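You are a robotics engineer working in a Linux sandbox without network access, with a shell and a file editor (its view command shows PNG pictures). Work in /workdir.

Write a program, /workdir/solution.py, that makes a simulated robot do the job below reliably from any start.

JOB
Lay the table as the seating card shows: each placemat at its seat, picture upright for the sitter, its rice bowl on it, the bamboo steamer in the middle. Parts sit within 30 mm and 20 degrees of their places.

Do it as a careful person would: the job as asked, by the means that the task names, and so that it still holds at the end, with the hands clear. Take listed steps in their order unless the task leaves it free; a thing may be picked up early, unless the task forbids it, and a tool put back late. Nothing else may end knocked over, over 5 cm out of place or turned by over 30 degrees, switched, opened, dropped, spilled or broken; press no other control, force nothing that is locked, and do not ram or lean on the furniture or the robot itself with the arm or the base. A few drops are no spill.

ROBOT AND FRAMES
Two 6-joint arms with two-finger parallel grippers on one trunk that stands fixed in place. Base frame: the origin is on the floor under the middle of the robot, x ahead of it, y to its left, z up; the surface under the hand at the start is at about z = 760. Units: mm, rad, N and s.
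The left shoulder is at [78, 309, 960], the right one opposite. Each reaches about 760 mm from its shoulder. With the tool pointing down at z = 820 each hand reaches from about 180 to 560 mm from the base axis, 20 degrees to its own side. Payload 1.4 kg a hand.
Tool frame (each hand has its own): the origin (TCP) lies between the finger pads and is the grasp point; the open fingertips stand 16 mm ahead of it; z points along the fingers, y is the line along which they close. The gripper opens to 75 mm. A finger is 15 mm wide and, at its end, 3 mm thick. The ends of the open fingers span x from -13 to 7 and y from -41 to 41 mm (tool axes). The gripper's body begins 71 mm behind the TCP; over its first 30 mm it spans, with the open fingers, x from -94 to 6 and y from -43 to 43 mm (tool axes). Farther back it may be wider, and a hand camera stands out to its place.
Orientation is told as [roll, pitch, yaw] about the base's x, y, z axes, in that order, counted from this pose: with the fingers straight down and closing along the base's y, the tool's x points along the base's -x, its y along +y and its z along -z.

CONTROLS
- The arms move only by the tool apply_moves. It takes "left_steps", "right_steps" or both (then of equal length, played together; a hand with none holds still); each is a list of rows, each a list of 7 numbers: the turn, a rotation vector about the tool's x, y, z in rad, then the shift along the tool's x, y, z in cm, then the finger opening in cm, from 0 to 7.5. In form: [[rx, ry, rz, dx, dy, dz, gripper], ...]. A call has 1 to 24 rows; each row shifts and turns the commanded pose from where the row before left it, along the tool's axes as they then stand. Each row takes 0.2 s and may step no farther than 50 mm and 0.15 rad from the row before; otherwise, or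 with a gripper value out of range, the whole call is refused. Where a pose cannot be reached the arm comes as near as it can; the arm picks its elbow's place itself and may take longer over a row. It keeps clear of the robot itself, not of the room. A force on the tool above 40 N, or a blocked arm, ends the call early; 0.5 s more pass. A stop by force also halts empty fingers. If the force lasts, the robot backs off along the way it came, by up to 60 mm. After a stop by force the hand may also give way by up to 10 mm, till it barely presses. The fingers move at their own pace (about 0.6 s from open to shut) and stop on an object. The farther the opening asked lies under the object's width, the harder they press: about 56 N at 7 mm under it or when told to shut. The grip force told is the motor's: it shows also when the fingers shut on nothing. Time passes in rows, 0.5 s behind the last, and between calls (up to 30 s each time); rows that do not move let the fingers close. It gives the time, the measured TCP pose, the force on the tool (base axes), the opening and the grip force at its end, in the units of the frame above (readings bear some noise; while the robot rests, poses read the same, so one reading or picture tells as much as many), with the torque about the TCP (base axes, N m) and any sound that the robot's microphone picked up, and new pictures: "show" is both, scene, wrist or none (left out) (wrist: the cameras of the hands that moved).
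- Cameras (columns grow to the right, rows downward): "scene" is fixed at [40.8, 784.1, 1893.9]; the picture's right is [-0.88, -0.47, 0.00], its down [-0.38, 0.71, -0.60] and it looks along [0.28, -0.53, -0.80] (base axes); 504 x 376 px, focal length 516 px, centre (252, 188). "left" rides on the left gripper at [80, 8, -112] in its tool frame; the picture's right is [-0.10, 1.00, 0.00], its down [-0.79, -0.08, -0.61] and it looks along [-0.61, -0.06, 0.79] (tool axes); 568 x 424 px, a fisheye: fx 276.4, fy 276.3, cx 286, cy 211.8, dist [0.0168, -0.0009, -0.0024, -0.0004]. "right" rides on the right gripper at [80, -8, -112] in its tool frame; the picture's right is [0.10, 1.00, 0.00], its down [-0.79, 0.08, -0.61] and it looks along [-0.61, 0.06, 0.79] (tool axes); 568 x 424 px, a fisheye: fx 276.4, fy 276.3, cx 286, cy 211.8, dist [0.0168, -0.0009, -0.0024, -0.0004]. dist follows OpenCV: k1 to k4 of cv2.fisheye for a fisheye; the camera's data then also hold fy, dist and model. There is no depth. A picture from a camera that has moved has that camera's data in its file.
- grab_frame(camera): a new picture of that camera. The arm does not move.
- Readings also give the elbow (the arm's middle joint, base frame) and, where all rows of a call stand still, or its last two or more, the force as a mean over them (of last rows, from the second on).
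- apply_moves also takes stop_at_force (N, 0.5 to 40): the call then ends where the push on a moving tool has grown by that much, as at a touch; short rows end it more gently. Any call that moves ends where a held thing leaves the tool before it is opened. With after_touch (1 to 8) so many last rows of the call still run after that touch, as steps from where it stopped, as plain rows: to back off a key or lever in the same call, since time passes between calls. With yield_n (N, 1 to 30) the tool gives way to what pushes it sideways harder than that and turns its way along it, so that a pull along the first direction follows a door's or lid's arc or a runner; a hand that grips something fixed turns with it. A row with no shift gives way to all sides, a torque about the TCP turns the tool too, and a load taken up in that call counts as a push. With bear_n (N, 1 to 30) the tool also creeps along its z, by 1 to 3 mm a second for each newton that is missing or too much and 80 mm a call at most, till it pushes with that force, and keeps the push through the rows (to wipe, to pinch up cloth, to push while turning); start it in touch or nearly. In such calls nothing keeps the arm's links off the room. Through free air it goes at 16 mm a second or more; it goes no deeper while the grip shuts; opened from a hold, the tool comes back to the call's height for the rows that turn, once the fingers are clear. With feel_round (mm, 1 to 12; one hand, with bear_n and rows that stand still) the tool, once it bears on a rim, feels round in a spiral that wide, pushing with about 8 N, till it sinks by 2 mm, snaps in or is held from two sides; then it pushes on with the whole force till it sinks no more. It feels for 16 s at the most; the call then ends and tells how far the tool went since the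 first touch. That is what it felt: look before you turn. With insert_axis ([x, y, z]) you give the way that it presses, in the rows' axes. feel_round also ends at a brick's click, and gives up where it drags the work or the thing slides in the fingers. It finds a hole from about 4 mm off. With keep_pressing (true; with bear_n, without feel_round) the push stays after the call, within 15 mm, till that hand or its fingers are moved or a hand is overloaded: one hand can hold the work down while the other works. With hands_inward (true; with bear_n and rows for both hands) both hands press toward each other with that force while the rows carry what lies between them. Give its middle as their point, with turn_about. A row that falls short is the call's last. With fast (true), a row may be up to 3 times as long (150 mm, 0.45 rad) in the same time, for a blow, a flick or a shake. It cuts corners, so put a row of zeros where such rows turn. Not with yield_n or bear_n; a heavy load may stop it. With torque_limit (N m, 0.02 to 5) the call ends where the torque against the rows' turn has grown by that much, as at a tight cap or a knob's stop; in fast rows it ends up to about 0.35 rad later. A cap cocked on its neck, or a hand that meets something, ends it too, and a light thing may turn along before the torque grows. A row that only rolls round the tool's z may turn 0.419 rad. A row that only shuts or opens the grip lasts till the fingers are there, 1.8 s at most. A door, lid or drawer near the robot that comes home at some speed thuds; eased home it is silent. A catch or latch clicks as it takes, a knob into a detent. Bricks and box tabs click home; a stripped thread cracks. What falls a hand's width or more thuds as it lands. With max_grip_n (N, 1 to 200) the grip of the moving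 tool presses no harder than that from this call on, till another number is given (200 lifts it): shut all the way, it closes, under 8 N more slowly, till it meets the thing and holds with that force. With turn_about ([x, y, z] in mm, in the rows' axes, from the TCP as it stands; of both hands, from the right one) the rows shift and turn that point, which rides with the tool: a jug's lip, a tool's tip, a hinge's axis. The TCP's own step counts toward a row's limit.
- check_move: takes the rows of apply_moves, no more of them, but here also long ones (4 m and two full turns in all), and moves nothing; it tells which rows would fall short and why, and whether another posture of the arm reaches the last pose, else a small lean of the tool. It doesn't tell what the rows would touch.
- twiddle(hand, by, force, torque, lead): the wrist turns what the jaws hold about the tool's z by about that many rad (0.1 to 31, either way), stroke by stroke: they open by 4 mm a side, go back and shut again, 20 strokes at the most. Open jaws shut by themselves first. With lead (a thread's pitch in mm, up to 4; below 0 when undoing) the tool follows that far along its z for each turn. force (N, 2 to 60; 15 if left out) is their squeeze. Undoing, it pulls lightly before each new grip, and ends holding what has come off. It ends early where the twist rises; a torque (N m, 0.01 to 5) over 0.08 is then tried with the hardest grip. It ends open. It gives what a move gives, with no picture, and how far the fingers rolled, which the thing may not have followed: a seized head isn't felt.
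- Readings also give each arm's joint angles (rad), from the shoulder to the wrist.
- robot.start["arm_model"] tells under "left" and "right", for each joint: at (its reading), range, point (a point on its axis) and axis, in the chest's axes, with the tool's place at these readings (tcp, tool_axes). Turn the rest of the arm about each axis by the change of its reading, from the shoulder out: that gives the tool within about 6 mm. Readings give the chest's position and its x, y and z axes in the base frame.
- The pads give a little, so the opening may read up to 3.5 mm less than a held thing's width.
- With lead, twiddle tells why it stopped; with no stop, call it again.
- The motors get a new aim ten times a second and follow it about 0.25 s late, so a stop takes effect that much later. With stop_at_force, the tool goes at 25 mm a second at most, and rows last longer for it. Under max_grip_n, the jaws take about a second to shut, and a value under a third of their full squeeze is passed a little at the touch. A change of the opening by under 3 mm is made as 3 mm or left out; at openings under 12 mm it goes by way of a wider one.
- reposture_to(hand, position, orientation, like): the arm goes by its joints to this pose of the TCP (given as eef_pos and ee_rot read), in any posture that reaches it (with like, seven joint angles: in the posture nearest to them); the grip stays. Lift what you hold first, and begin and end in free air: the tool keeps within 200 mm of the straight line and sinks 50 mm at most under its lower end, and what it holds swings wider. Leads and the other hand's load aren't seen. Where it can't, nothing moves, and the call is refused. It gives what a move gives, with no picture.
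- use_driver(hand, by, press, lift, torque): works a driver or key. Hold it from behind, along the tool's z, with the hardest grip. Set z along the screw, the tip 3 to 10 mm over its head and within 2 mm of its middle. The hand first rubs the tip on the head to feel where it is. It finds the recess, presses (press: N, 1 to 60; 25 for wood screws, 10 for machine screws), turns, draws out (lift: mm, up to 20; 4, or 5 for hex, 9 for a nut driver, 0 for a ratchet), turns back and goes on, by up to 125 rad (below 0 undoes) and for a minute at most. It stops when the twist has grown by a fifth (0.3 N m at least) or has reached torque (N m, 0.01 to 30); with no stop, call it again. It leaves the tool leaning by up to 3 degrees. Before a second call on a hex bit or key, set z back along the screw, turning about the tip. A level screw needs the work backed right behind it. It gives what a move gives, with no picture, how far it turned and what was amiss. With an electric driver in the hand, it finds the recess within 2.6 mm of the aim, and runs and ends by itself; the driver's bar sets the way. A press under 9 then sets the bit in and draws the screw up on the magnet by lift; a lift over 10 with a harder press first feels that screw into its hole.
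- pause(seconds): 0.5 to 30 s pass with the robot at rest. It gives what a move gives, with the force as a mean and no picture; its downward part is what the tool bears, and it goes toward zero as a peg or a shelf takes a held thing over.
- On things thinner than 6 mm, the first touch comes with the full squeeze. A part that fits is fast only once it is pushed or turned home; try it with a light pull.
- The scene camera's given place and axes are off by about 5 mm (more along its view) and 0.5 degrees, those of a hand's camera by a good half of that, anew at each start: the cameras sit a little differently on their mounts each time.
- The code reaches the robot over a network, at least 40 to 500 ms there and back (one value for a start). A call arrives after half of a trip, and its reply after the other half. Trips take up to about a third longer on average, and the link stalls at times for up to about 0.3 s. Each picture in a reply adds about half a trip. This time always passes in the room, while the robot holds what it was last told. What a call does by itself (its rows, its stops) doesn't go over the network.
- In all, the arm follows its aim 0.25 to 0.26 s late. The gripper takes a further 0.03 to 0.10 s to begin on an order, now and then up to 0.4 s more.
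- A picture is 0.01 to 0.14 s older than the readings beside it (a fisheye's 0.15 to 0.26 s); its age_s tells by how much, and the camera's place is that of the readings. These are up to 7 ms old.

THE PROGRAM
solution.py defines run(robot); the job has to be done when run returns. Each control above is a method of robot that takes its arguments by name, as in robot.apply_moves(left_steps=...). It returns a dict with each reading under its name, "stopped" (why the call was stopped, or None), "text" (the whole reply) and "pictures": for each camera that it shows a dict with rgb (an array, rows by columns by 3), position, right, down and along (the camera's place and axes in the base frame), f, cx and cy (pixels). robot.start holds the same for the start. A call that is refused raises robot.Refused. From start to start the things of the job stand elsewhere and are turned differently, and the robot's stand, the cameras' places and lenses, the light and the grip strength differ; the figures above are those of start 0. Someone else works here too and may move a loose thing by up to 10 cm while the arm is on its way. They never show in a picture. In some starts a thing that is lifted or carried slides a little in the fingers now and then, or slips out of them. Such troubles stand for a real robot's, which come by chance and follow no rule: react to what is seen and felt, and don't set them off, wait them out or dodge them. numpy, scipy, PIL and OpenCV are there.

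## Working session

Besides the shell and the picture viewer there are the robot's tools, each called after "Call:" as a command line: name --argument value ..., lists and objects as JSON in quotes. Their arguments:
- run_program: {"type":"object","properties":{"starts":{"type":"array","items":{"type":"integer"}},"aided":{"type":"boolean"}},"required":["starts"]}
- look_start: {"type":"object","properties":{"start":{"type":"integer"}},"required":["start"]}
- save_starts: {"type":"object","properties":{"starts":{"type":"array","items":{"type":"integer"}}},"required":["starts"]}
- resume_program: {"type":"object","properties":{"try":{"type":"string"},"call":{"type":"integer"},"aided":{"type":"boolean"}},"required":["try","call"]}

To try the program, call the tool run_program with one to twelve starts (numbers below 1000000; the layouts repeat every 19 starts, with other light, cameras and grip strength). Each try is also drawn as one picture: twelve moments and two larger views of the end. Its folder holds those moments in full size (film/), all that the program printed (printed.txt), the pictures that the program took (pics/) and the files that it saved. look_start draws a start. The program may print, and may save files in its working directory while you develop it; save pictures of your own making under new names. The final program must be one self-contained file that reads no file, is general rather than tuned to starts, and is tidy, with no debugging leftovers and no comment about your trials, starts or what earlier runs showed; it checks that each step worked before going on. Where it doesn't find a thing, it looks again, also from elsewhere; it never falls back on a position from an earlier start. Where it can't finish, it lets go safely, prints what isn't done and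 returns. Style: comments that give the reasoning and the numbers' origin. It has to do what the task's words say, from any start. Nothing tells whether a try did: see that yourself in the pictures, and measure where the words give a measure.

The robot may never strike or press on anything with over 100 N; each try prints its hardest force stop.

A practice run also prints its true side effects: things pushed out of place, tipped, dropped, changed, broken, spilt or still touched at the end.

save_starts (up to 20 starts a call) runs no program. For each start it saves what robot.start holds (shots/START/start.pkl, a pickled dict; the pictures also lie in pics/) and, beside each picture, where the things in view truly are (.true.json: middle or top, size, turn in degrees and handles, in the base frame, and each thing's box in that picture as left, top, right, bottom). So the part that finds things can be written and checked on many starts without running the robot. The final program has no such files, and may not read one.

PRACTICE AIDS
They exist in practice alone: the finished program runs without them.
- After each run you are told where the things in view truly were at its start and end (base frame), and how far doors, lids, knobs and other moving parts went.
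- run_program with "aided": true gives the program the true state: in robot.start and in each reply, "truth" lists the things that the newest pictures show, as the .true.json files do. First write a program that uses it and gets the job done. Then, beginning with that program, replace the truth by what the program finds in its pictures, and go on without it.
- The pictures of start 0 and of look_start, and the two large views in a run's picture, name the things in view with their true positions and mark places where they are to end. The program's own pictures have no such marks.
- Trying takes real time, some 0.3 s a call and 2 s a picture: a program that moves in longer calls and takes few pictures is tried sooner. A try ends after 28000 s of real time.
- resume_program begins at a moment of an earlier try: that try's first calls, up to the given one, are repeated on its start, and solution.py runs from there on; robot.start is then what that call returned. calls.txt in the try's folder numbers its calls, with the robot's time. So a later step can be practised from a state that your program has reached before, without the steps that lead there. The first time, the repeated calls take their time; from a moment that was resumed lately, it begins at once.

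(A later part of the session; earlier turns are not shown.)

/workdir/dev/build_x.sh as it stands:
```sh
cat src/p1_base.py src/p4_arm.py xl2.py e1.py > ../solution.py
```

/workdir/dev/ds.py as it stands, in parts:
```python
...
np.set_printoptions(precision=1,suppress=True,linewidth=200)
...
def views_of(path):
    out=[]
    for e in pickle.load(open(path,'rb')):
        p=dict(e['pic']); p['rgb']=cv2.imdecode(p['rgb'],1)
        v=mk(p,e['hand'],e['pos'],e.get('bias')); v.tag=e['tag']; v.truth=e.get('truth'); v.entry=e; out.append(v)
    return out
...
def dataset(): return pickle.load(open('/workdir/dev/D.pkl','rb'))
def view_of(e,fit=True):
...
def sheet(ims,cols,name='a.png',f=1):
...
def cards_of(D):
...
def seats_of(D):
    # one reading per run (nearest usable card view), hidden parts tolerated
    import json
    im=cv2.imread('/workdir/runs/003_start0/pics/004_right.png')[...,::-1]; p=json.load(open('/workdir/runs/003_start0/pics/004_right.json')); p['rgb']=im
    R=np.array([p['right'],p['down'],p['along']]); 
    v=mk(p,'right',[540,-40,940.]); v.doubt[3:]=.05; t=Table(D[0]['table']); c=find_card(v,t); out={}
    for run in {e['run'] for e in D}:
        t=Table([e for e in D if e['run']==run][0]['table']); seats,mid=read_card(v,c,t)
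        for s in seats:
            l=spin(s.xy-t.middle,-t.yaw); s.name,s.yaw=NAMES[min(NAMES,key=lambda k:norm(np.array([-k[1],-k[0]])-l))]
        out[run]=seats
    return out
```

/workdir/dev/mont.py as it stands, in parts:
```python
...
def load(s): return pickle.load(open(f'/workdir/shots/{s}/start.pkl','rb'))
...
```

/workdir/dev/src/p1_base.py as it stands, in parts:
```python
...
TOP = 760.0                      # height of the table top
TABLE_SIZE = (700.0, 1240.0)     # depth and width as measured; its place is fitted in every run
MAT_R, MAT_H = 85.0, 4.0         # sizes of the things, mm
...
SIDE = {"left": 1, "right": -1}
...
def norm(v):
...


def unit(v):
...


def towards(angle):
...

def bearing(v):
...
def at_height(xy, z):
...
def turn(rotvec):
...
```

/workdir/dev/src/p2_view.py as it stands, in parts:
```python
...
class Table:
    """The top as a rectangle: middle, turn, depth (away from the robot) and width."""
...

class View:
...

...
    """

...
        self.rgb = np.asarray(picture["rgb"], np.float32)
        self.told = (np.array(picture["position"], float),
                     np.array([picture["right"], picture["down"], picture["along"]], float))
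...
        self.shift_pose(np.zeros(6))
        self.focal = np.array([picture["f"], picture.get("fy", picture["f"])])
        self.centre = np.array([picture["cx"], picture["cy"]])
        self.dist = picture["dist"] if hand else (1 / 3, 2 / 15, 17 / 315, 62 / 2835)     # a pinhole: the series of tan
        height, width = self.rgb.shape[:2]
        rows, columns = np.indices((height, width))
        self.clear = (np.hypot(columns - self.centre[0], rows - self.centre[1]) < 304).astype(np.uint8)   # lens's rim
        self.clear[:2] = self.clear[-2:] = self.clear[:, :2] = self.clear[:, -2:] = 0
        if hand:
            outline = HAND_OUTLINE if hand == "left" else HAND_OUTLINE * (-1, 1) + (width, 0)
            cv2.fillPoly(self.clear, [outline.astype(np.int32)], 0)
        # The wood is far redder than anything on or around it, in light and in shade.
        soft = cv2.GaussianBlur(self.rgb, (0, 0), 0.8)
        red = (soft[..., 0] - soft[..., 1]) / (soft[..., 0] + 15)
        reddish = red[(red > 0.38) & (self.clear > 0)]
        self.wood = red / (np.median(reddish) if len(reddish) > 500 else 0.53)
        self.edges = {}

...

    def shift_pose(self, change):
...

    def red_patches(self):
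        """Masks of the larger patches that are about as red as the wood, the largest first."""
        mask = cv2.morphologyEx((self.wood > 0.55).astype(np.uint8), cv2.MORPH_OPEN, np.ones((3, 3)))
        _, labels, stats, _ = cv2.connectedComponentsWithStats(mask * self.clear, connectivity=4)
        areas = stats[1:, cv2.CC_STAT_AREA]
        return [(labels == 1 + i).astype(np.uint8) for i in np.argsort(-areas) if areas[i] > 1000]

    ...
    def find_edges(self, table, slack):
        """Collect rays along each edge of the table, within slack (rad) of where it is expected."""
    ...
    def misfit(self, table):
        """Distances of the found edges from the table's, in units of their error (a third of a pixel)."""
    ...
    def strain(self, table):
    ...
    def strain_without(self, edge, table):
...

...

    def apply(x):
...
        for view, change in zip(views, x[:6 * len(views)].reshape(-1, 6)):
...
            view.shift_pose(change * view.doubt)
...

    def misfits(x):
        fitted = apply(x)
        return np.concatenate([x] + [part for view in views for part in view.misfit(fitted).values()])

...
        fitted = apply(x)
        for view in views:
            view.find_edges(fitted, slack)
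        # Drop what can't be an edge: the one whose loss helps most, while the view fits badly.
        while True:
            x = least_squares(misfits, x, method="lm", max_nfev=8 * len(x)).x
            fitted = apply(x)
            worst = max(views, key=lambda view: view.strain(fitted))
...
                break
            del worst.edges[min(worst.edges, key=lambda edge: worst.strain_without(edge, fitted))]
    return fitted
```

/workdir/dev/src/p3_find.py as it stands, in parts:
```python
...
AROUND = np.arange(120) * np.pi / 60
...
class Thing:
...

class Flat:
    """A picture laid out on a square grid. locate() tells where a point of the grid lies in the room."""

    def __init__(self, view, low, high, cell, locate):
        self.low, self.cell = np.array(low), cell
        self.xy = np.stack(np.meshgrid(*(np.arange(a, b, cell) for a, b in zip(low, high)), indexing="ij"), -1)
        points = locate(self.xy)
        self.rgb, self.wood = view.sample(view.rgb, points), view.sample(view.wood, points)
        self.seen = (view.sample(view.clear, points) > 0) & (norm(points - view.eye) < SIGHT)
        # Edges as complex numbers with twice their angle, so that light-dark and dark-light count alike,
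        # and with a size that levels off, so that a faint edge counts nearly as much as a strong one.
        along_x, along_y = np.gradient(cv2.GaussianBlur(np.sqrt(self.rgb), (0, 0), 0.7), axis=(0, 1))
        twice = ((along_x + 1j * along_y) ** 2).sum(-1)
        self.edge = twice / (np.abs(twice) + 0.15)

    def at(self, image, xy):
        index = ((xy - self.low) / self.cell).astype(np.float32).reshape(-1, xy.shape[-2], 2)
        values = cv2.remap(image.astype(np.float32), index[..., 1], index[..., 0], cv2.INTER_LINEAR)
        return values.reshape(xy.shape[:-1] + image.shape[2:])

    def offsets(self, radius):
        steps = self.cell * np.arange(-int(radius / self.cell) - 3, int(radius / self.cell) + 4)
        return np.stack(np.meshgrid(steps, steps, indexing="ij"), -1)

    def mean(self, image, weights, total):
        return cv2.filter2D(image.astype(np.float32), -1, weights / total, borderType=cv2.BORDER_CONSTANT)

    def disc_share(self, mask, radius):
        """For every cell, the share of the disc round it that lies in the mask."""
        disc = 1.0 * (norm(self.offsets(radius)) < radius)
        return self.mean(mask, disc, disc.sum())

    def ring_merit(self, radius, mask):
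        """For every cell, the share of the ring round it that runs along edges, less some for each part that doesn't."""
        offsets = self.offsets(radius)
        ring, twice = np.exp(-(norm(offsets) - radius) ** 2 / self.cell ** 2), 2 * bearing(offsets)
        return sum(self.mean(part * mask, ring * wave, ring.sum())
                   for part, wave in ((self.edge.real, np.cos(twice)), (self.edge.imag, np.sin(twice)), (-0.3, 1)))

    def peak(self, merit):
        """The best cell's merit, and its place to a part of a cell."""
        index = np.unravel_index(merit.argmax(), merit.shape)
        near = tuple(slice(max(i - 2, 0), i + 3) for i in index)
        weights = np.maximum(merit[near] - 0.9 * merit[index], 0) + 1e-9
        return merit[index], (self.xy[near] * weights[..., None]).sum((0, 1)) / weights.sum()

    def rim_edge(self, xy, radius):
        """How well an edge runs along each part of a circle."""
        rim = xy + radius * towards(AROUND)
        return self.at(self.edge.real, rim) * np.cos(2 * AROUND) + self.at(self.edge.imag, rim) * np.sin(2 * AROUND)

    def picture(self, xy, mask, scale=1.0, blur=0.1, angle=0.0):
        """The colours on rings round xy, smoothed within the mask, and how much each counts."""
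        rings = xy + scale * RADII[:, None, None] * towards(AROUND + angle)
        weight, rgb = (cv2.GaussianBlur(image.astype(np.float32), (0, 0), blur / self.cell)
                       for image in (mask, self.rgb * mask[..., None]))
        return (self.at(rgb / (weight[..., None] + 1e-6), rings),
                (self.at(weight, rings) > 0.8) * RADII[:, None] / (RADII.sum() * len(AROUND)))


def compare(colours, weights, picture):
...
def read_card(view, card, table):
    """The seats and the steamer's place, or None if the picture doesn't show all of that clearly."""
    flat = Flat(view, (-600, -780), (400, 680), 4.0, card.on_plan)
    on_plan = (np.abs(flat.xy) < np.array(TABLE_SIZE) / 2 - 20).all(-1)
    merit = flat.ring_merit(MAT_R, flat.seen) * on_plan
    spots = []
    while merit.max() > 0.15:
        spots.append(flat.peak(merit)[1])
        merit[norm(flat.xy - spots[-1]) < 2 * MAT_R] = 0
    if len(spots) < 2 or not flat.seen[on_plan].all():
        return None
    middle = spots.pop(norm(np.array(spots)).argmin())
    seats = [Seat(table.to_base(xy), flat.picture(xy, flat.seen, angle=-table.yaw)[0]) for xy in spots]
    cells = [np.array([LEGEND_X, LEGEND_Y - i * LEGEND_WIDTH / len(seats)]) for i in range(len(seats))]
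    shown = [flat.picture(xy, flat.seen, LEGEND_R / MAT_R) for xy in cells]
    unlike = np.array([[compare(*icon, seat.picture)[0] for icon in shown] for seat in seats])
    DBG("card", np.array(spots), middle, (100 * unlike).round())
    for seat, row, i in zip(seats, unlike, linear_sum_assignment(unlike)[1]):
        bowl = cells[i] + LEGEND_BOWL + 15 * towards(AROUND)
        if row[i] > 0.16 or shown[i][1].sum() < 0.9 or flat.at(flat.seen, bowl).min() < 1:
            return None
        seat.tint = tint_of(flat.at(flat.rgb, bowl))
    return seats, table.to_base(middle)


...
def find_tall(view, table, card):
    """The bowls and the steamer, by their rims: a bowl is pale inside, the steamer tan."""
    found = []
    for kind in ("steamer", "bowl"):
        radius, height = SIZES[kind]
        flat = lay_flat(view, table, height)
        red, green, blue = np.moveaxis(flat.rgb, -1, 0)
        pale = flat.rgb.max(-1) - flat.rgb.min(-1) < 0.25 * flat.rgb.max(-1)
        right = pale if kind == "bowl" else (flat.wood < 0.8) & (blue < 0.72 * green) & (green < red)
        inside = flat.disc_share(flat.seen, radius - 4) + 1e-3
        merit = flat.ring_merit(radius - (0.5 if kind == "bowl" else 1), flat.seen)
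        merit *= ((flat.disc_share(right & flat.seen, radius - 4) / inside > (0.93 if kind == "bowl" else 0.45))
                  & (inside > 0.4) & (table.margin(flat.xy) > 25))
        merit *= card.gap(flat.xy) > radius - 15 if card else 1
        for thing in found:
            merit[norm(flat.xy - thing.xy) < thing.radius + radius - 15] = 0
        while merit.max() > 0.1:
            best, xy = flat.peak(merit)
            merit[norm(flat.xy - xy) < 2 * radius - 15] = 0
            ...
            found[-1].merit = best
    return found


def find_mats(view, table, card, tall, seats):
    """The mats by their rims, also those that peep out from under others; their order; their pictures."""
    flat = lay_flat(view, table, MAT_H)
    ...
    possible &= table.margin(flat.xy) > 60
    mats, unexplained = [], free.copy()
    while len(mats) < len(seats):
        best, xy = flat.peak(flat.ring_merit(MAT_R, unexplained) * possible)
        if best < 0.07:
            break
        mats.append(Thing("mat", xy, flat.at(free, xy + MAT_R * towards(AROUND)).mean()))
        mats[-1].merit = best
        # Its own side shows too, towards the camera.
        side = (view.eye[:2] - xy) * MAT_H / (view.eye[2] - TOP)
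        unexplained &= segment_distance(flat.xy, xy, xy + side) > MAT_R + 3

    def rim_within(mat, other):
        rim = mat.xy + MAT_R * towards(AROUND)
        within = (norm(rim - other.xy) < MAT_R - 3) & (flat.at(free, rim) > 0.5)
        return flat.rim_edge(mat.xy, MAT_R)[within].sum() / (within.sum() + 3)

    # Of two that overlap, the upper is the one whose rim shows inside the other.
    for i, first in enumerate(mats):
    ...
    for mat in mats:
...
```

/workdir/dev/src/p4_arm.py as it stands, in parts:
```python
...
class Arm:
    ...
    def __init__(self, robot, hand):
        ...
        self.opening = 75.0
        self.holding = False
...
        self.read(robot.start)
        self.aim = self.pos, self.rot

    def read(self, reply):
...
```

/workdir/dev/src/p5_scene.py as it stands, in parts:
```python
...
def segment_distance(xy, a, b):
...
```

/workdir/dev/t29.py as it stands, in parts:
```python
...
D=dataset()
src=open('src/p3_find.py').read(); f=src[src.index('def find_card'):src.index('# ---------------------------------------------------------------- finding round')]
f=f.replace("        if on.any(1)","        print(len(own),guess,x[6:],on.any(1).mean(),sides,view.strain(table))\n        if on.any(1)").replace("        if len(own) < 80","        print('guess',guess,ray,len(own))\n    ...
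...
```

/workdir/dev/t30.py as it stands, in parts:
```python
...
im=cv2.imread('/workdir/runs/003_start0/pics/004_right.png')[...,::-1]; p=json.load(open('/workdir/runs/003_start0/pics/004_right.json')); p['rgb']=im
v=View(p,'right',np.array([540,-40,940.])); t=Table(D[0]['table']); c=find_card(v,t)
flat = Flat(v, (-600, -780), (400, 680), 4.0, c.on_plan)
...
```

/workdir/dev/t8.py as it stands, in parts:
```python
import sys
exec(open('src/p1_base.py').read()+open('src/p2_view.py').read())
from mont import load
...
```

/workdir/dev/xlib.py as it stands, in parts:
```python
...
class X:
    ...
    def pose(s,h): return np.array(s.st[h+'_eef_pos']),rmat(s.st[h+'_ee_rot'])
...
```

```bash
cd /workdir/dev
python3 - <<'E'
s=open('src/p2_view.py').read()
old=s[s.index('class View:'):s.index('        self.focal = np.array')]
new='''class View:
    """One picture and the camera's pose.

    A hand camera's pose as told is off by some degrees about the fingertips. Most of that stays the same
    in the camera's own axes (the arm's bias); the rest (change) is fitted to the table's edges in each picture.
    """

    def __init__(self, picture, arm=None):
        self.rgb = np.asarray(picture["rgb"], np.float32)
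        self.told = (np.array(picture["position"], float),
                     np.array([picture["right"], picture["down"], picture["along"]], float))
        hand = self.hand = arm and arm.hand
        self.pivot, self.bias = (arm.pos, arm.bias) if arm else (self.told[0], np.zeros(6))
        self.doubt = np.repeat([3.5, 0.012] if arm else [5.0, 0.008], 3)     # mm and rad
        self.shift_pose(np.zeros(6))
'''
s=s.replace(old,new)
old=s[s.index('    def shift_pose'):s.index('    def red_patches')]
new='''    def shift_pose(self, change):
        shift, swing = (self.bias + change).reshape(2, 3) @ self.told[1]
        self.change, rot = change, turn(swing)
        self.eye, self.axes = self.pivot + rot @ (self.told[0] - self.pivot) + shift, self.told[1] @ rot.T

'''
s=s.replace(old,new)
old=s[s.index('def fit_views'):]
new='''def fit_views(views, table=None):
    """Correct the views' poses by the table's edges. If the table isn't given, find it and the arms' biases too."""
    unknown = table is None

    def apply(x):
        # Each number counts in units of its doubt. The table is looked for in front of the robot.
        for view, change in zip(views, x[:6 * len(views)].reshape(-1, 6)):
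            if unknown and view.hand:
                view.bias = x[-12:].reshape(2, 6)[int(view.hand == "left")] * np.repeat([3.0, 0.05], 3)
            view.shift_pose(change * view.doubt)
        return Table([535, 0, 0, *TABLE_SIZE] + x[-17:-12] * [100, 100, 0.2, 3, 3]) if unknown else table

    def misfits(x):
        fitted = apply(x)
        return np.concatenate([x] + [part for view in views for part in view.misfit(fitted).values()])

    x = np.zeros(6 * len(views) + 17 * unknown)
    for slack in (0.2, 0.08, 0.04) if unknown else (0.06, 0.025):
        fitted = apply(x)
        for view in views:
            view.find_edges(fitted, slack)
        # Drop what can't be an edge: the one whose loss helps most, while the view fits badly.
        while True:
            x = least_squares(misfits, x, method="lm", max_nfev=8 * len(x)).x
            fitted = apply(x)
            worst = max(views, key=lambda view: view.strain(fitted))
            if worst.strain(fitted) < 22 or not worst.edges:
                break
            del worst.edges[min(worst.edges, key=lambda edge: worst.strain_without(edge, fitted))]
    return fitted


'''
s=s.replace(old,new); open('src/p2_view.py','w').write(s)
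s=open('src/p4_arm.py').read()
s=s.replace("        self.holding = False\n        self.read","        self.holding = False\n        self.bias = np.zeros(6)      # of its camera's pose, see View\n        self.read"); open('src/p4_arm.py','w').write(s)
s=open('ds.py').read()
s=s.replace("def views_of(path):","from types import SimpleNamespace as NS\ndef mk(p,hand,pos,bias=None): return View(p,NS(hand=hand,pos=np.array(pos,float),bias=np.zeros(6) if bias is None else bias))\ndef views_of(path):")
s=s.replace("View(p,e['hand'],np.array(e['pos']))","mk(p,e['hand'],e['pos'],e.get('bias'))").replace("v=View(p,'right',np.array([540,-40,940.])); t=Table(D[0]['table'])","v=mk(p,'right',[540,-40,940.]); v.doubt[3:]=.05; t=Table(D[0]['table'])")
open('ds.py','w').write(s)
E
cat > mkds2.py <<'E'
exec(open('ds.py').read())
from mont import load
import time
D=dataset()
for run in dict.fromkeys(e['run'] for e in D):
    E=[e for e in D if e['run']==run]; st=load(int(run.split('start')[1])); t0=time.time()
    for e in E: e['bias']=None
    first=E[:4] if run[:3]!='020' else [e for e in E if e['tag'] in('far','end')][:4]
    vs=[View(st['pictures']['scene'])]+[mk(st['pictures'][h],h,st[h+'_eef_pos']) for h in SIDE]+[view_of(e,False)[0] for e in first]
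    t=fit_views(vs); B={v.hand:v.bias for v in vs}
    print(run,t.middle,round(np.degrees(t.yaw),1),t.size,'old',E[0]['table'][:2],[list(v.edges) for v in vs],[round(v.strain(t)) for v in vs],*[np.r_[B[h][:3],np.degrees(B[h][3:])] for h in SIDE],'%.0fs'%(time.time()-t0))
    for e in E:
        e['table']=t.values; e['bias']=B[e['hand']]; v,_=view_of(e); B[e['hand']]=B[e['hand']]+(0.2*v.change if not e['tag']=='hover' else 0)
pickle.dump(D,open('D.pkl','wb'))
E
export OMP_NUM_THREADS=1; python3 mkds2.py; (python3 t24.py 0 & python3 t24.py 1; wait); python3 t25.py | grep -v '^ \['
```

```text
021_start0 [563.5  -8. ] 3.2 [ 701.5 1240.2] old [565.3  -6.9] [[0, 1, 2], [0, 2, 3], [0, 1, 2, 3], [0, 3], [0, 1], [0, 1], [0, 3]] [7, 3, 12, 0, 1, 1, 1] [ 0.6 -2.6 -2.4  1.6 -0.5  1.8] [ 0.1  1.6 -1.1  0.1 -0.1  0.1] 1s
025_start0 [562.5  -7.3] 3.1 [ 701.1 1239.9] old [563.5  -6.7] [[0, 1, 2], [0, 2, 3], [0, 1, 2, 3], [0, 3], [0, 1], [0, 1], [0, 3]] [7, 4, 12, 0, 3, 1, 1] [ 0.8 -0.7 -2.9  1.9 -0.5  1.7] [ 0.4  1.4 -1.2  0.1 -0.1  0.1] 1s
025_start4 [565.4 -15.1] 2.5 [ 700.6 1243.1] old [561.3 -16.8] [[1, 2, 3], [0, 1, 2, 3], [1], [0, 3], [0, 1], [0, 1], [0, 3]] [10, 3, 5, 0, 1, 1, 2] [ 1.3  1.7 -0.2 -2.3 -0.   0.5] [ 2.1 -0.4  1.5  1.9 -0.4  0.9] 2s
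025_start7 [516.6  33.6] 3.2 [ 700.5 1240.6] old [517.   32.9] [[0, 2], [0, 1, 3], [0, 1, 2, 3], [0, 3], [0, 1], [0, 1], [0]] [1, 5, 9, 0, 1, 3, 3] [-0.8 -0.3  0.2 -1.8  0.9 -1.7] [ 1.2 -0.8  1.1  2.9 -0.7 -3.1] 1s
025_start8 [527.   35.4] 3.1 [ 698.7 1238. ] old [523.4  35.4] [[0, 1, 2], [1, 2, 3], [0, 1, 2, 3], [0, 3], [0, 1], [0, 1], [0]] [6, 3, 8, 2, 1, 3, 1] [ 0.4  3.3 -0.6 -1.9 -0.6 -3.6] [-0.2  0.2  0.7 -3.7  0.2  1. ] 1s
025_start12 [520.1 -66.3] 3.3 [ 700.8 1241.4] old [525.3 -66.4] [[0], [0, 3], [0, 1, 2, 3], [0, 3], [0, 1], [0, 1], [0, 3]] [2, 0, 1, 0, 2, 1, 3] [-0.7 -2.1 -0.1  0.3  1.5 -1.8] [ 0.6 -2.   0.8  3.  -0.6  2.2] 1s
025_start16 [516.5 -12.7] 3.2 [ 699.1 1241. ] old [516.8 -10.8] [[0], [1, 3], [0, 1, 2, 3], [0, 3], [0, 1], [0, 1], [0, 3]] [1, 2, 20, 0, 1, 3, 4] [ 0.7 -0.4 -0.4 -2.5  2.8  0. ] [-0.3 -0.7 -0.6  4.  -1.5 -1.1] 1s
020_start1 [569.7 -11.6] 3.6 [ 700.8 1239.5] old [572.1  -9.8] [[0, 3], [0, 2, 3], [1, 2, 3], [0, 1], [0, 3], [0, 3], [0, 1]] [1, 1, 3, 1, 0, 1, 1] [ 0.2 -0.4 -0.4 -1.8  0.4 -1.4] [-0.2  0.9 -0.7  1.5 -1.2  0.4] 1s
020_start2 [565.5 -13.8] 3.8 [ 699.2 1239.7] old [566.  -13.2] [[0, 1], [0, 1, 2, 3], [0, 1, 2, 3], [0, 1], [0, 3], [0, 3], [0, 1]] [7, 9, 7, 4, 1, 2, 3] [ 0.1  0.7 -1.  -4.7 -0.5  1.3] [ 0.6 -0.1 -1.2  3.5 -0.3 -1.4] 1s
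020_start4 [565.6 -14.9] 2.5 [ 700.4 1243.2] old [567.6 -14.2] [[1, 2, 3], [0, 1, 2, 3], [1], [0, 1], [0, 3], [0, 3], [0, 1]] [11, 3, 5, 1, 0, 1, 0] [ 1.4  2.2 -0.2 -2.3 -0.1  0.4] [ 2.1 -1.1  1.6  1.8 -0.3  0.8] 2s
020_start5 [516.6  40.3] 3.1 [ 701.8 1240.6] old [522.  42.] [[0, 1, 2, 3], [1, 3], [0, 1, 2, 3], [0, 1], [0, 3], [0, 1], [0, 1]] [5, 6, 14, 1, 1, 1, 1] [-1.2 -2.5  0.9 -0.4 -1.   3.4] [-0.2  1.5 -1.8  1.1 -2.9  2.2] 1s
020_start8 [527.4  35.4] 3.1 [ 698.7 1237.8] old [523.6  37. ] [[0, 1, 2], [1, 2, 3], [0, 1, 2, 3], [0, 1], [0, 3], [0], [0, 1]] [5, 3, 7, 1, 2, 1, 3] [ 0.5  3.3 -0.4 -1.8 -0.7 -3.7] [-0.4  0.4  1.1 -3.8  0.3  1. ] 1s
020_start10 [518.1 -16.3] 3.3 [ 701.  1239.9] old [519.8 -13.3] [[0, 1, 2, 3], [0, 1, 3], [0, 1, 2], [0, 1], [0, 3], [0, 3], [0, 1]] [2, 5, 1, 1, 0, 0, 0] [ 0.3 -1.2 -1.  -1.4 -1.3 -0.3] [-0.2  1.1  2.  -0.7 -0.9 -1.6] 1s
020_start12 [518.7 -65. ] 3.4 [ 700.9 1241.5] old [524.9 -65.4] [[0], [0, 3], [0, 1, 2, 3], [0, 1], [0, 3], [0, 3], [0, 1]] [2, 0, 1, 1, 0, 2, 1] [-0.7 -1.3 -0.2  0.5  1.6 -1.9] [ 0.9 -2.5  0.6  3.1 -0.6  2.1] 1s
020_start15 [568.2 -10.6] 3.6 [ 699.9 1239.9] old [569.8 -10.4] [[0, 1], [2, 3], [0, 1, 2, 3], [0, 1], [0, 3], [0, 3], [0, 1]] [5, 1, 2, 1, 0, 1, 0] [-0.7 -1.   0.7  1.4 -2.   2.1] [ 0.8  1.4 -2.  -0.6  0.3  0.4] 1s
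020_start16 [514.9 -13.6] 3.2 [ 698.6 1241.5] old [519.1 -13.2] [[0], [1, 3], [0, 1, 2, 3], [0, 1], [0, 3], [0, 3], [0, 1]] [1, 3, 20, 2, 0, 5, 4] [ 0.4 -0.3 -0.4 -2.5  2.7 -0. ] [-0.1 -0.8 -1.1  4.3 -1.6 -1.2] 2s
020_start18 [516.3  35.5] 3.3 [ 702.8 1240.8] old [518.5  37.2] [[0, 1, 2, 3], [0, 1, 2, 3], [0, 1, 2, 3], [0, 1], [0, 3], [0], [0, 1]] [4, 6, 3, 5, 0, 0, 1] [-0.1 -2.6 -0.9  0.7 -3.7  3.2] [ 0.2 -1.   0.8  0.6 -0.4 -2.1] 1s
bowl 361 8 3
 dist 0 21 err [ 5.2 11.7 12.8] merit [0.38 0.42 0.53]
 dist 250 85 err [ 3.9  9.3 13.9] merit [0.31 0.46 0.56]
 dist 400 49 err [ 7.8  9.8 15.2] merit [0.34 0.42 0.49]
 dist 500 38 err [ 7.5 10.5 19.3] merit [0.36 0.39 0.52]
 dist 600 33 err [ 9.9 19.6 28.1] merit [0.19 0.28 0.44]
bad [[  34.      0.      0.22    0.47   34.07  708.2   346.66 -554.35]
miss [[ 30.     1.    -1.     1.     0.   602.84 340.   219.  ]
steamer 92 27 0
 dist 0 7 err [6.8 7.5 7.9] merit [0.41 0.44 0.46]
 dist 250 32 err [4.4 6.8 9.2] merit [0.39 0.41 0.46]
 dist 400 6 err [ 6.2 11.9 16.3] merit [0.35 0.38 0.43]
 dist 500 11 err [ 8.8 10.9 11.5] merit [0.38 0.39 0.5 ]
 dist 600 8 err [ 5.7 11.  15.8] merit [0.28 0.28 0.52]
bad [[ 99.     0.     0.18   0.45 471.44 436.03 462.51 158.61]
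miss []
```

```bash
cd /workdir/dev; cat > t34.py <<'E'
exec(open('ds.py').read())
D=dataset()
R=pickle.load(open('/tmp/R0.pkl','rb'))+pickle.load(open('/tmp/R1.pkl','rb'))
rows={}
for r in R:
    n,k,tag,merit,shown,d,dist,x,y=r
    if merit<.3 or shown<.75 or d>25 or dist>560 or tag=='hover': continue
    e=D[n]; xy=np.array([x,y]); T=min((np.array(t['centre'][:2]) for t in e['truth'] if t['name'].split()[-1]==k),key=lambda c:norm(c-xy))
    eye=np.array(e['pic']['position']); rad=(xy-eye[:2])/(eye[2]-815)
    rows.setdefault(e['run'],[]).append((*(xy-T),*rad,k=='bowl',*T,e['hand']=='left'))
allr=[]
for run,r in rows.items():
    r=np.array(r); A=np.zeros((2*len(r),4)); A[0::2,0]=1; A[1::2,1]=1; A[0::2,2]=r[:,2]; A[1::2,2]=r[:,3]; A[0::2,3]=-r[:,6]/57.3; A[1::2,3]=(r[:,5]-520)/57.3
    b=r[:,:2].ravel(); s=np.linalg.lstsq(A,b,rcond=None)[0]; print(run,len(r),'shift',s[:2],'dz',s[2].round(1),'yaw',s[3].round(1),'rms',np.sqrt(((b-A@s)**2).mean()).round(1),'raw',np.sqrt((b**2).mean()).round(1))
E
python3 t34.py
```

```text
021_start0 12 shift [-3.3  3.4] dz 0.8 yaw -0.0 rms 2.1 raw 4.1
025_start0 23 shift [-4.5  0. ] dz 5.5 yaw -0.1 rms 3.7 raw 5.5
025_start4 10 shift [-4.2 -0.4] dz 4.2 yaw -0.9 rms 2.2 raw 6.3
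025_start7 9 shift [-4.9  0.1] dz 2.4 yaw -0.1 rms 3.7 raw 5.1
025_start8 6 shift [ 5.4 -3.4] dz -1.2 yaw -0.0 rms 1.9 raw 4.7
025_start12 12 shift [-4.1 -0.2] dz 6.2 yaw -0.2 rms 2.8 raw 4.8
025_start16 22 shift [-2.9  3. ] dz 1.5 yaw -0.2 rms 3.4 raw 5.3
020_start1 8 shift [0.6 2.1] dz 4.4 yaw 0.0 rms 1.4 raw 3.9
020_start2 5 shift [-1.4 -3.1] dz -0.3 yaw -0.0 rms 1.7 raw 3.0
020_start4 7 shift [-5.3 -2. ] dz 6.7 yaw -0.8 rms 2.2 raw 5.3
020_start5 7 shift [-2.9  2. ] dz 0.5 yaw -0.3 rms 1.8 raw 3.4
020_start8 6 shift [ 4.8 -1.6] dz -3.9 yaw -0.1 rms 1.2 raw 3.2
020_start10 6 shift [-0.5  1.4] dz -0.4 yaw -0.1 rms 1.8 raw 2.1
020_start12 9 shift [-2.9  0.5] dz 4.5 yaw -0.1 rms 2.8 raw 4.2
020_start15 7 shift [1.2 2.1] dz -1.9 yaw -0.1 rms 2.9 raw 3.5
020_start16 7 shift [-4.  -1.8] dz 2.2 yaw -0.4 rms 2.4 raw 4.3
020_start18 7 shift [-1.8 -0.5] dz -1.3 yaw -0.2 rms 2.6 raw 3.4
```

```bash
cd /workdir/dev; python3 - <<'E'
s=open('src/p3_find.py').read()
old=s[s.index("        # Edges as complex numbers"):s.index("    def at(self")]
new='''        # Edges, one cell wide, as complex numbers with twice their angle, so that light-dark and dark-light
        # count alike, and with a size that levels off, so that a faint edge counts nearly as much as a strong one.
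        along_x, along_y = np.gradient(cv2.GaussianBlur(np.sqrt(self.rgb), (0, 0), 0.7), axis=(0, 1))
        twice = ((along_x + 1j * along_y) ** 2).sum(-1)
        size, across = np.abs(twice), cell * towards(np.angle(twice) / 2)
        crest = size > np.maximum(self.at(size, self.xy + across), self.at(size, self.xy - across))
        self.edge = crest * self.seen * twice / (size + 0.15)

'''
s=s.replace(old,new)
old=s[s.index("    def offsets(self"):s.index("    def picture(self, xy")]
new='''    def offsets(self, radius):
        steps = self.cell * np.arange(-int(radius / self.cell) - 3, int(radius / self.cell) + 4)
        return np.stack(np.meshgrid(steps, steps, indexing="ij"), -1)

    def disc_share(self, mask, radius):
        """For every cell, the share of the disc round it that lies in the mask."""
        disc = norm(self.offsets(radius)) < radius
        return weighted_sums(mask, disc / disc.sum())

    def ring_merit(self, radius, mask):
        """For every cell, the share of the ring round it that runs along edges, less a fifth of its share in the mask."""
        offsets = self.offsets(radius)
        ring, twice = np.exp(-((norm(offsets) - radius) / (1.4 * self.cell)) ** 2), 2 * bearing(offsets)
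        along = (weighted_sums(self.edge.real * mask, ring * np.cos(twice))
                 + weighted_sums(self.edge.imag * mask, ring * np.sin(twice)))
        return along * self.cell / (2 * np.pi * radius) - 0.2 * weighted_sums(mask, ring / ring.sum())

    def on_ring(self, xy, radius, mask, width=1.2):
        """The edge cells in the mask: their offsets from xy, and how well each fits the ring."""
        cells = mask & (np.abs(self.edge) > 0.1)
        offsets = self.xy[cells] - xy
        along = np.maximum((self.edge[cells] * np.exp(-2j * bearing(offsets))).real - 0.1, 0)
        return offsets, along * np.exp(-((norm(offsets) - radius) / (width * self.cell)) ** 2)

    def best_ring(self, merit, radius, mask):
        """Middle and radius of the ring with the best merit, fitted to its edge cells."""
        xy, grown = self.xy[np.unravel_index(merit.argmax(), merit.shape)], 0.0
        for width in (2.0, 1.6, 1.2, 1.2):
            offsets, weights = self.on_ring(xy, radius + grown, mask, width)
            rows = np.c_[unit(offsets), np.ones(len(offsets))]
            # A short arc can't tell its radius, so that is held to the known one as by ten cells.
            step = np.linalg.solve((rows.T * weights) @ rows + np.diag([1, 1, 10]),
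                                   (rows.T * weights) @ (norm(offsets) - radius))
            xy, grown = xy + step[:2], step[2]
        return xy, radius + grown

    def rim_share(self, xy, radius, mask):
        return self.at(mask, xy + radius * towards(AROUND)).mean()

'''
s=s.replace(old,new)
s=s.replace('''class Flat:''','''def weighted_sums(image, weights):
    return cv2.filter2D(image.astype(np.float32), -1, weights, borderType=cv2.BORDER_CONSTANT)


class Flat:''')
s=s.replace('''    while merit.max() > 0.15:
        spots.append(flat.peak(merit)[1])''','''    while merit.max() > 0.17:
        spots.append(flat.best_ring(merit, MAT_R, on_plan)[0])''')
old=s[s.index("        while merit.max() > 0.1:"):s.index("    return found")]
new='''        while merit.max() > 0.18:
            best = merit.max()
            xy = flat.best_ring(merit, radius, flat.seen)[0]
            merit[norm(flat.xy - xy) < 2 * radius - 15] = 0
            found.append(Thing(kind, xy, flat.rim_share(xy, radius, flat.seen)))
            found[-1].merit = best
'''
s=s.replace(old,new)
s=s.replace('flat.ring_merit(radius - (0.5 if kind == "bowl" else 1), flat.seen)','flat.ring_merit(radius, flat.seen)')
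old=s[s.index("    mats, unexplained = [], free.copy()"):s.index("    # Of two that overlap")]
new='''    mats, unexplained = [], free.copy()
    while len(mats) < len(seats):
        merit = flat.ring_merit(MAT_R + 0.5, unexplained) * possible
        if merit.max() < 0.07:
            break
        xy, radius = flat.best_ring(merit, MAT_R + 0.5, unexplained)
        mats.append(Thing("mat", xy, flat.rim_share(xy, MAT_R, free)))
        mats[-1].merit, mats[-1].seen_radius = merit.max(), radius
        # Its own side shows too, towards the camera.
        side = (view.eye[:2] - xy) * MAT_H / (view.eye[2] - TOP)
        unexplained &= segment_distance(flat.xy, xy, xy + side) > radius + 2.5

    def rim_within(mat, other):
        within = free & (norm(flat.xy - other.xy) < other.seen_radius - 3)
        return flat.on_ring(mat.xy, mat.seen_radius, within)[1].sum()

'''
s=s.replace(old,new)
open('src/p3_find.py','w').write(s)
E
sed -i 's/round(m\[.merit.\],2),round(float/round(float(m["merit"]),2),round(float/; s/,round(m\[.w.\],2),round(m\[.fits.\]\[0\]\[0\],2)))/,round(float(m["w"]),2)))/' t28.py
export OMP_NUM_THREADS=1; time (python3 t27.py 0 & python3 t27.py 1; wait); python3 t28.py;  python3 t31.py 2 7 10 18 34 102 138 139 163 265 97 5
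```

```text
card [[ -11.3  496.6]
 [ -10.9 -497.4]
 [-241.7   -0.4]
 [ 144.3  277.2]
 [ 144.2 -277.7]] [-26.8  -0.8] [[27.  5. 24. 21. 32.]
 [42. 32. 30. 32.  8.]
 [ 8. 27. 39. 30. 41.]
 [38. 25.  8. 25. 31.]
 [29. 21. 24.  7. 31.]]
914 false 101 [(0, '', 0.11, 0.28, 396, None, 0.11), (3, '', 0.17, 0.33, 498, None, 0.21), (5, '', 0.22, 0.45, 516, None, 0.37), (5, '', 0.14, 0.38, 473, None, 0.1), (21, '', 0.14, 0.28, 342, None, 0.21), (22, '', 0.13, 0.29, 398, None, 0.13), (25, '', 0.16, 0.33, 495, None, 0.21), (25, '', 0.07, 0.27, 463, None, 0.01), (27, '', 0.2, 0.45, 515, None, 0.36), (27, '', 0.14, 0.38, 474, None, 0.1), (30, 'hover', 0.18, 0.31, 330, None, 0.13), (33, '', 0.08, 1.0, 483, None, 0.01), (35, '', 0.2, 0.43, 647, None, 0.3), (54, '', 0.08, 0.34, 333, None, 0.14), (56, 'hover', 0.16, 0.35, 272, None, 0.15), (56, 'hover', 0.09, 0.32, 286, None, 0.0), (58, 'hover', 0.29, 0.41, 301, None, 0.25), (61, '', 0.25, 0.43, 322, None, 0.31), (61, '', 0.17, 0.48, 322, None, 0.0), (61, '', 0.12, 0.45, 324, None, 0.0), (63, '', 0.15, 0.27, 408, None, 0.12), (64, 'hover', 0.1, 0.39, 568, None, 0.25), (66, 'hover', 0.14, 0.29, 527, None, 0.14), (67, '', 0.07, 0.32, 667, None, 0.14), (68, 'hover', 0.15, 0.31, 530, None, 0.14)]
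wrong []
order 10 [(7, 'cat', 'dog ', 1.0, 1.0), (30, 'cat', 'brow', 0.42, 0.32), (118, 'pink', 'brow', 0.36, 0.48), (199, 'rabbit', 'brow', 0.56, 0.67), (199, 'dog', 'brow', 0.88, 0.67), (217, 'rabbit', 'brow', 0.59, 0.69), (233, 'pink', 'dog ', 0.37, 0.98), (244, 'rabbit', 'brow', 0.67, 0.66), (244, 'pink', 'brow', 0.7, 0.66), (262, 'rabbit', 'brow', 0.65, 0.68)]
miss 25 [(3, 'pink', 1.0, 431), (5, 'pink', 1.0, 438), (9, 'pink', 1.0, 558), (10, 'pink', 0.77, 446), (25, 'pink', 1.0, 432), (27, 'pink', 1.0, 439), (34, 'pink', 0.88, 420), (35, 'pink', 0.83, 430), (77, 'pink', 1.0, 441), (113, 'pink', 1.0, 467), (115, 'pink', 1.0, 465), (120, 'dog ', 0.76, 371), (129, 'brow', 0.76, 393), (202, 'pink', 1.0, 443), (213, 'pink', 0.76, 474), (226, 'pink', 0.87, 408), (235, 'pink', 0.88, 435), (240, 'pink', 1.0, 517), (247, 'pink', 1.0, 437), (249, 'pink', 0.78, 474), (265, 'rabb', 1.0, 431), (271, 'pink', 0.88, 390), (276, 'pink', 0.84, 439), (280, 'pink', 1.0, 442), (280, 'dog ', 0.83, 405)]
cat 15 err [6.46 8.58 9.84] yaw [-1. -1. -0.  0.  1.] unnamed 2 own [0.09 0.29 0.41] other [0.3  0.3  0.31] merit [0.25 0.39 0.66]
rabbit 118 err [ 4.44 10.68 14.86] yaw [-3. -2.  0.  1.  2.] unnamed 4 own [0.06 0.17 0.25] other [0.2  0.21 0.24] merit [0.28 0.32 0.45]
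dog 79 err [ 5.01  9.39 13.6 ] yaw [-3.  -1.4  0.   1.   1. ] unnamed 40 own [0.2  0.25 0.25] other [0.31 0.33 0.35] merit [0.16 0.29 0.42]
pink 39 err [3.64 7.75 9.36] yaw [-2. -2.  0.  1.  3.] unnamed 1 own [0.07 0.17 0.27] other [0.22 0.26 0.27] merit [0.34 0.4  0.54]
brown 91 err [ 5.56 10.9  14.61] yaw [-4. -3.  0.  0.  4.] unnamed 5 own [0.07 0.16 0.29] other [0.21 0.22 0.23] merit [0.09 0.17 0.42]
real	3m14.799s
user	6m8.083s
sys	0m1.272s
```

View /workdir/dev/a.png

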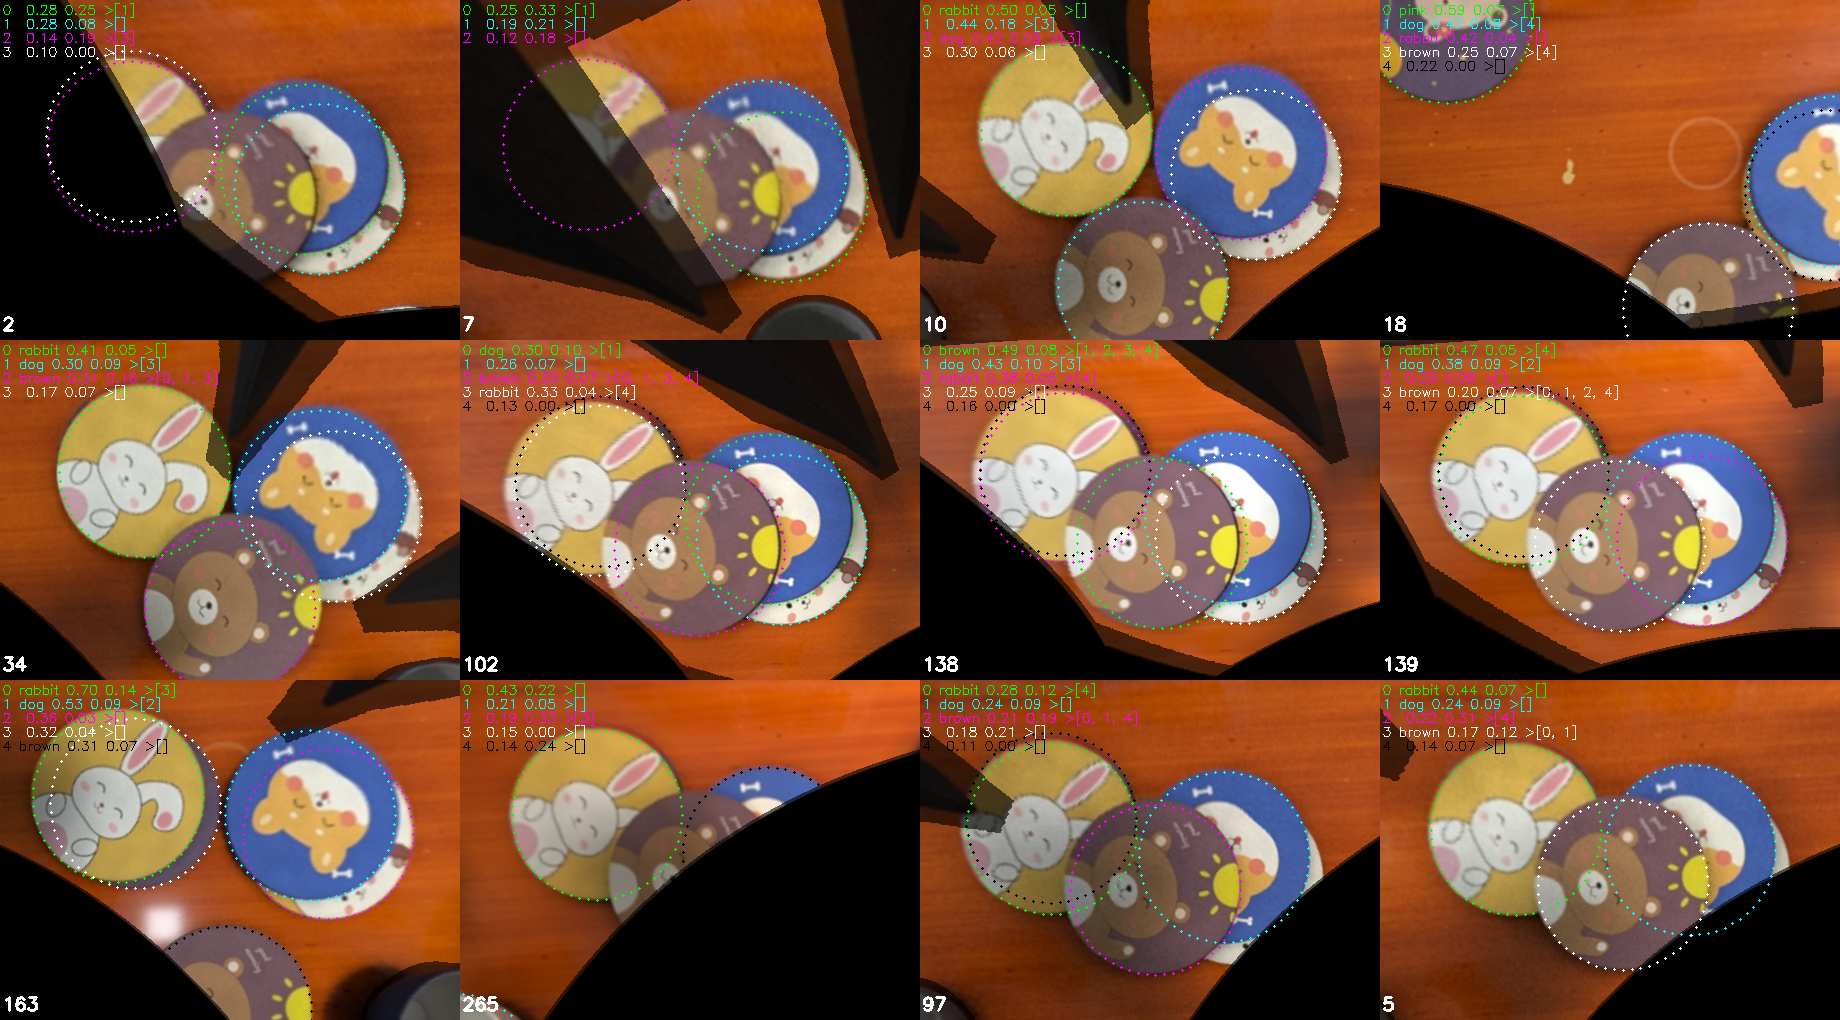

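```bash
cd /workdir/dev; cat > t35.py <<'E'
exec(open('ds.py').read())
import sys
D=dataset(); cards_of(D); S=seats_of(D); ims=[]
for n in map(int,sys.argv[1:]):
    e=D[n]; v,t=view_of(e); F=find_tall(v,t,e['card']); M=find_mats(v,t,e['card'],F,S[e['run']])
    c=np.array(e['state']['rabbit placemat']['centre'][:2],float)
    fl=Flat(v,c-(110,110),c+(110,110),2.,lambda xy:at_height(xy,764))
    im=cv2.resize(fl.rgb,None,fx=4,fy=4,interpolation=cv2.INTER_CUBIC).clip(0,255).astype(np.uint8)
    for i,j in np.argwhere(np.abs(fl.edge)>.1): cv2.circle(im,(j*4+2,i*4+2),0,(0,int(255*abs(fl.edge[i,j])),255),2)
    for m in M:
        for q in (m.xy-c+110+m.seen_radius*towards(AROUND[::2]))*2+2: cv2.circle(im,tuple(q[::-1].round().astype(int)),0,(255,255,255),2)
    im=im[::-1,::-1].copy(); cv2.putText(im,f"{n} {(v.eye[:2]-c).round()} {[round(m.seen_radius) for m in M]}",(2,430),0,.5,(255,255,255),1); ims.append(im)
sheet(ims,4)
E
python3 t35.py 3 5 34 77 113 202 247 102
```

```text
(no output)
```

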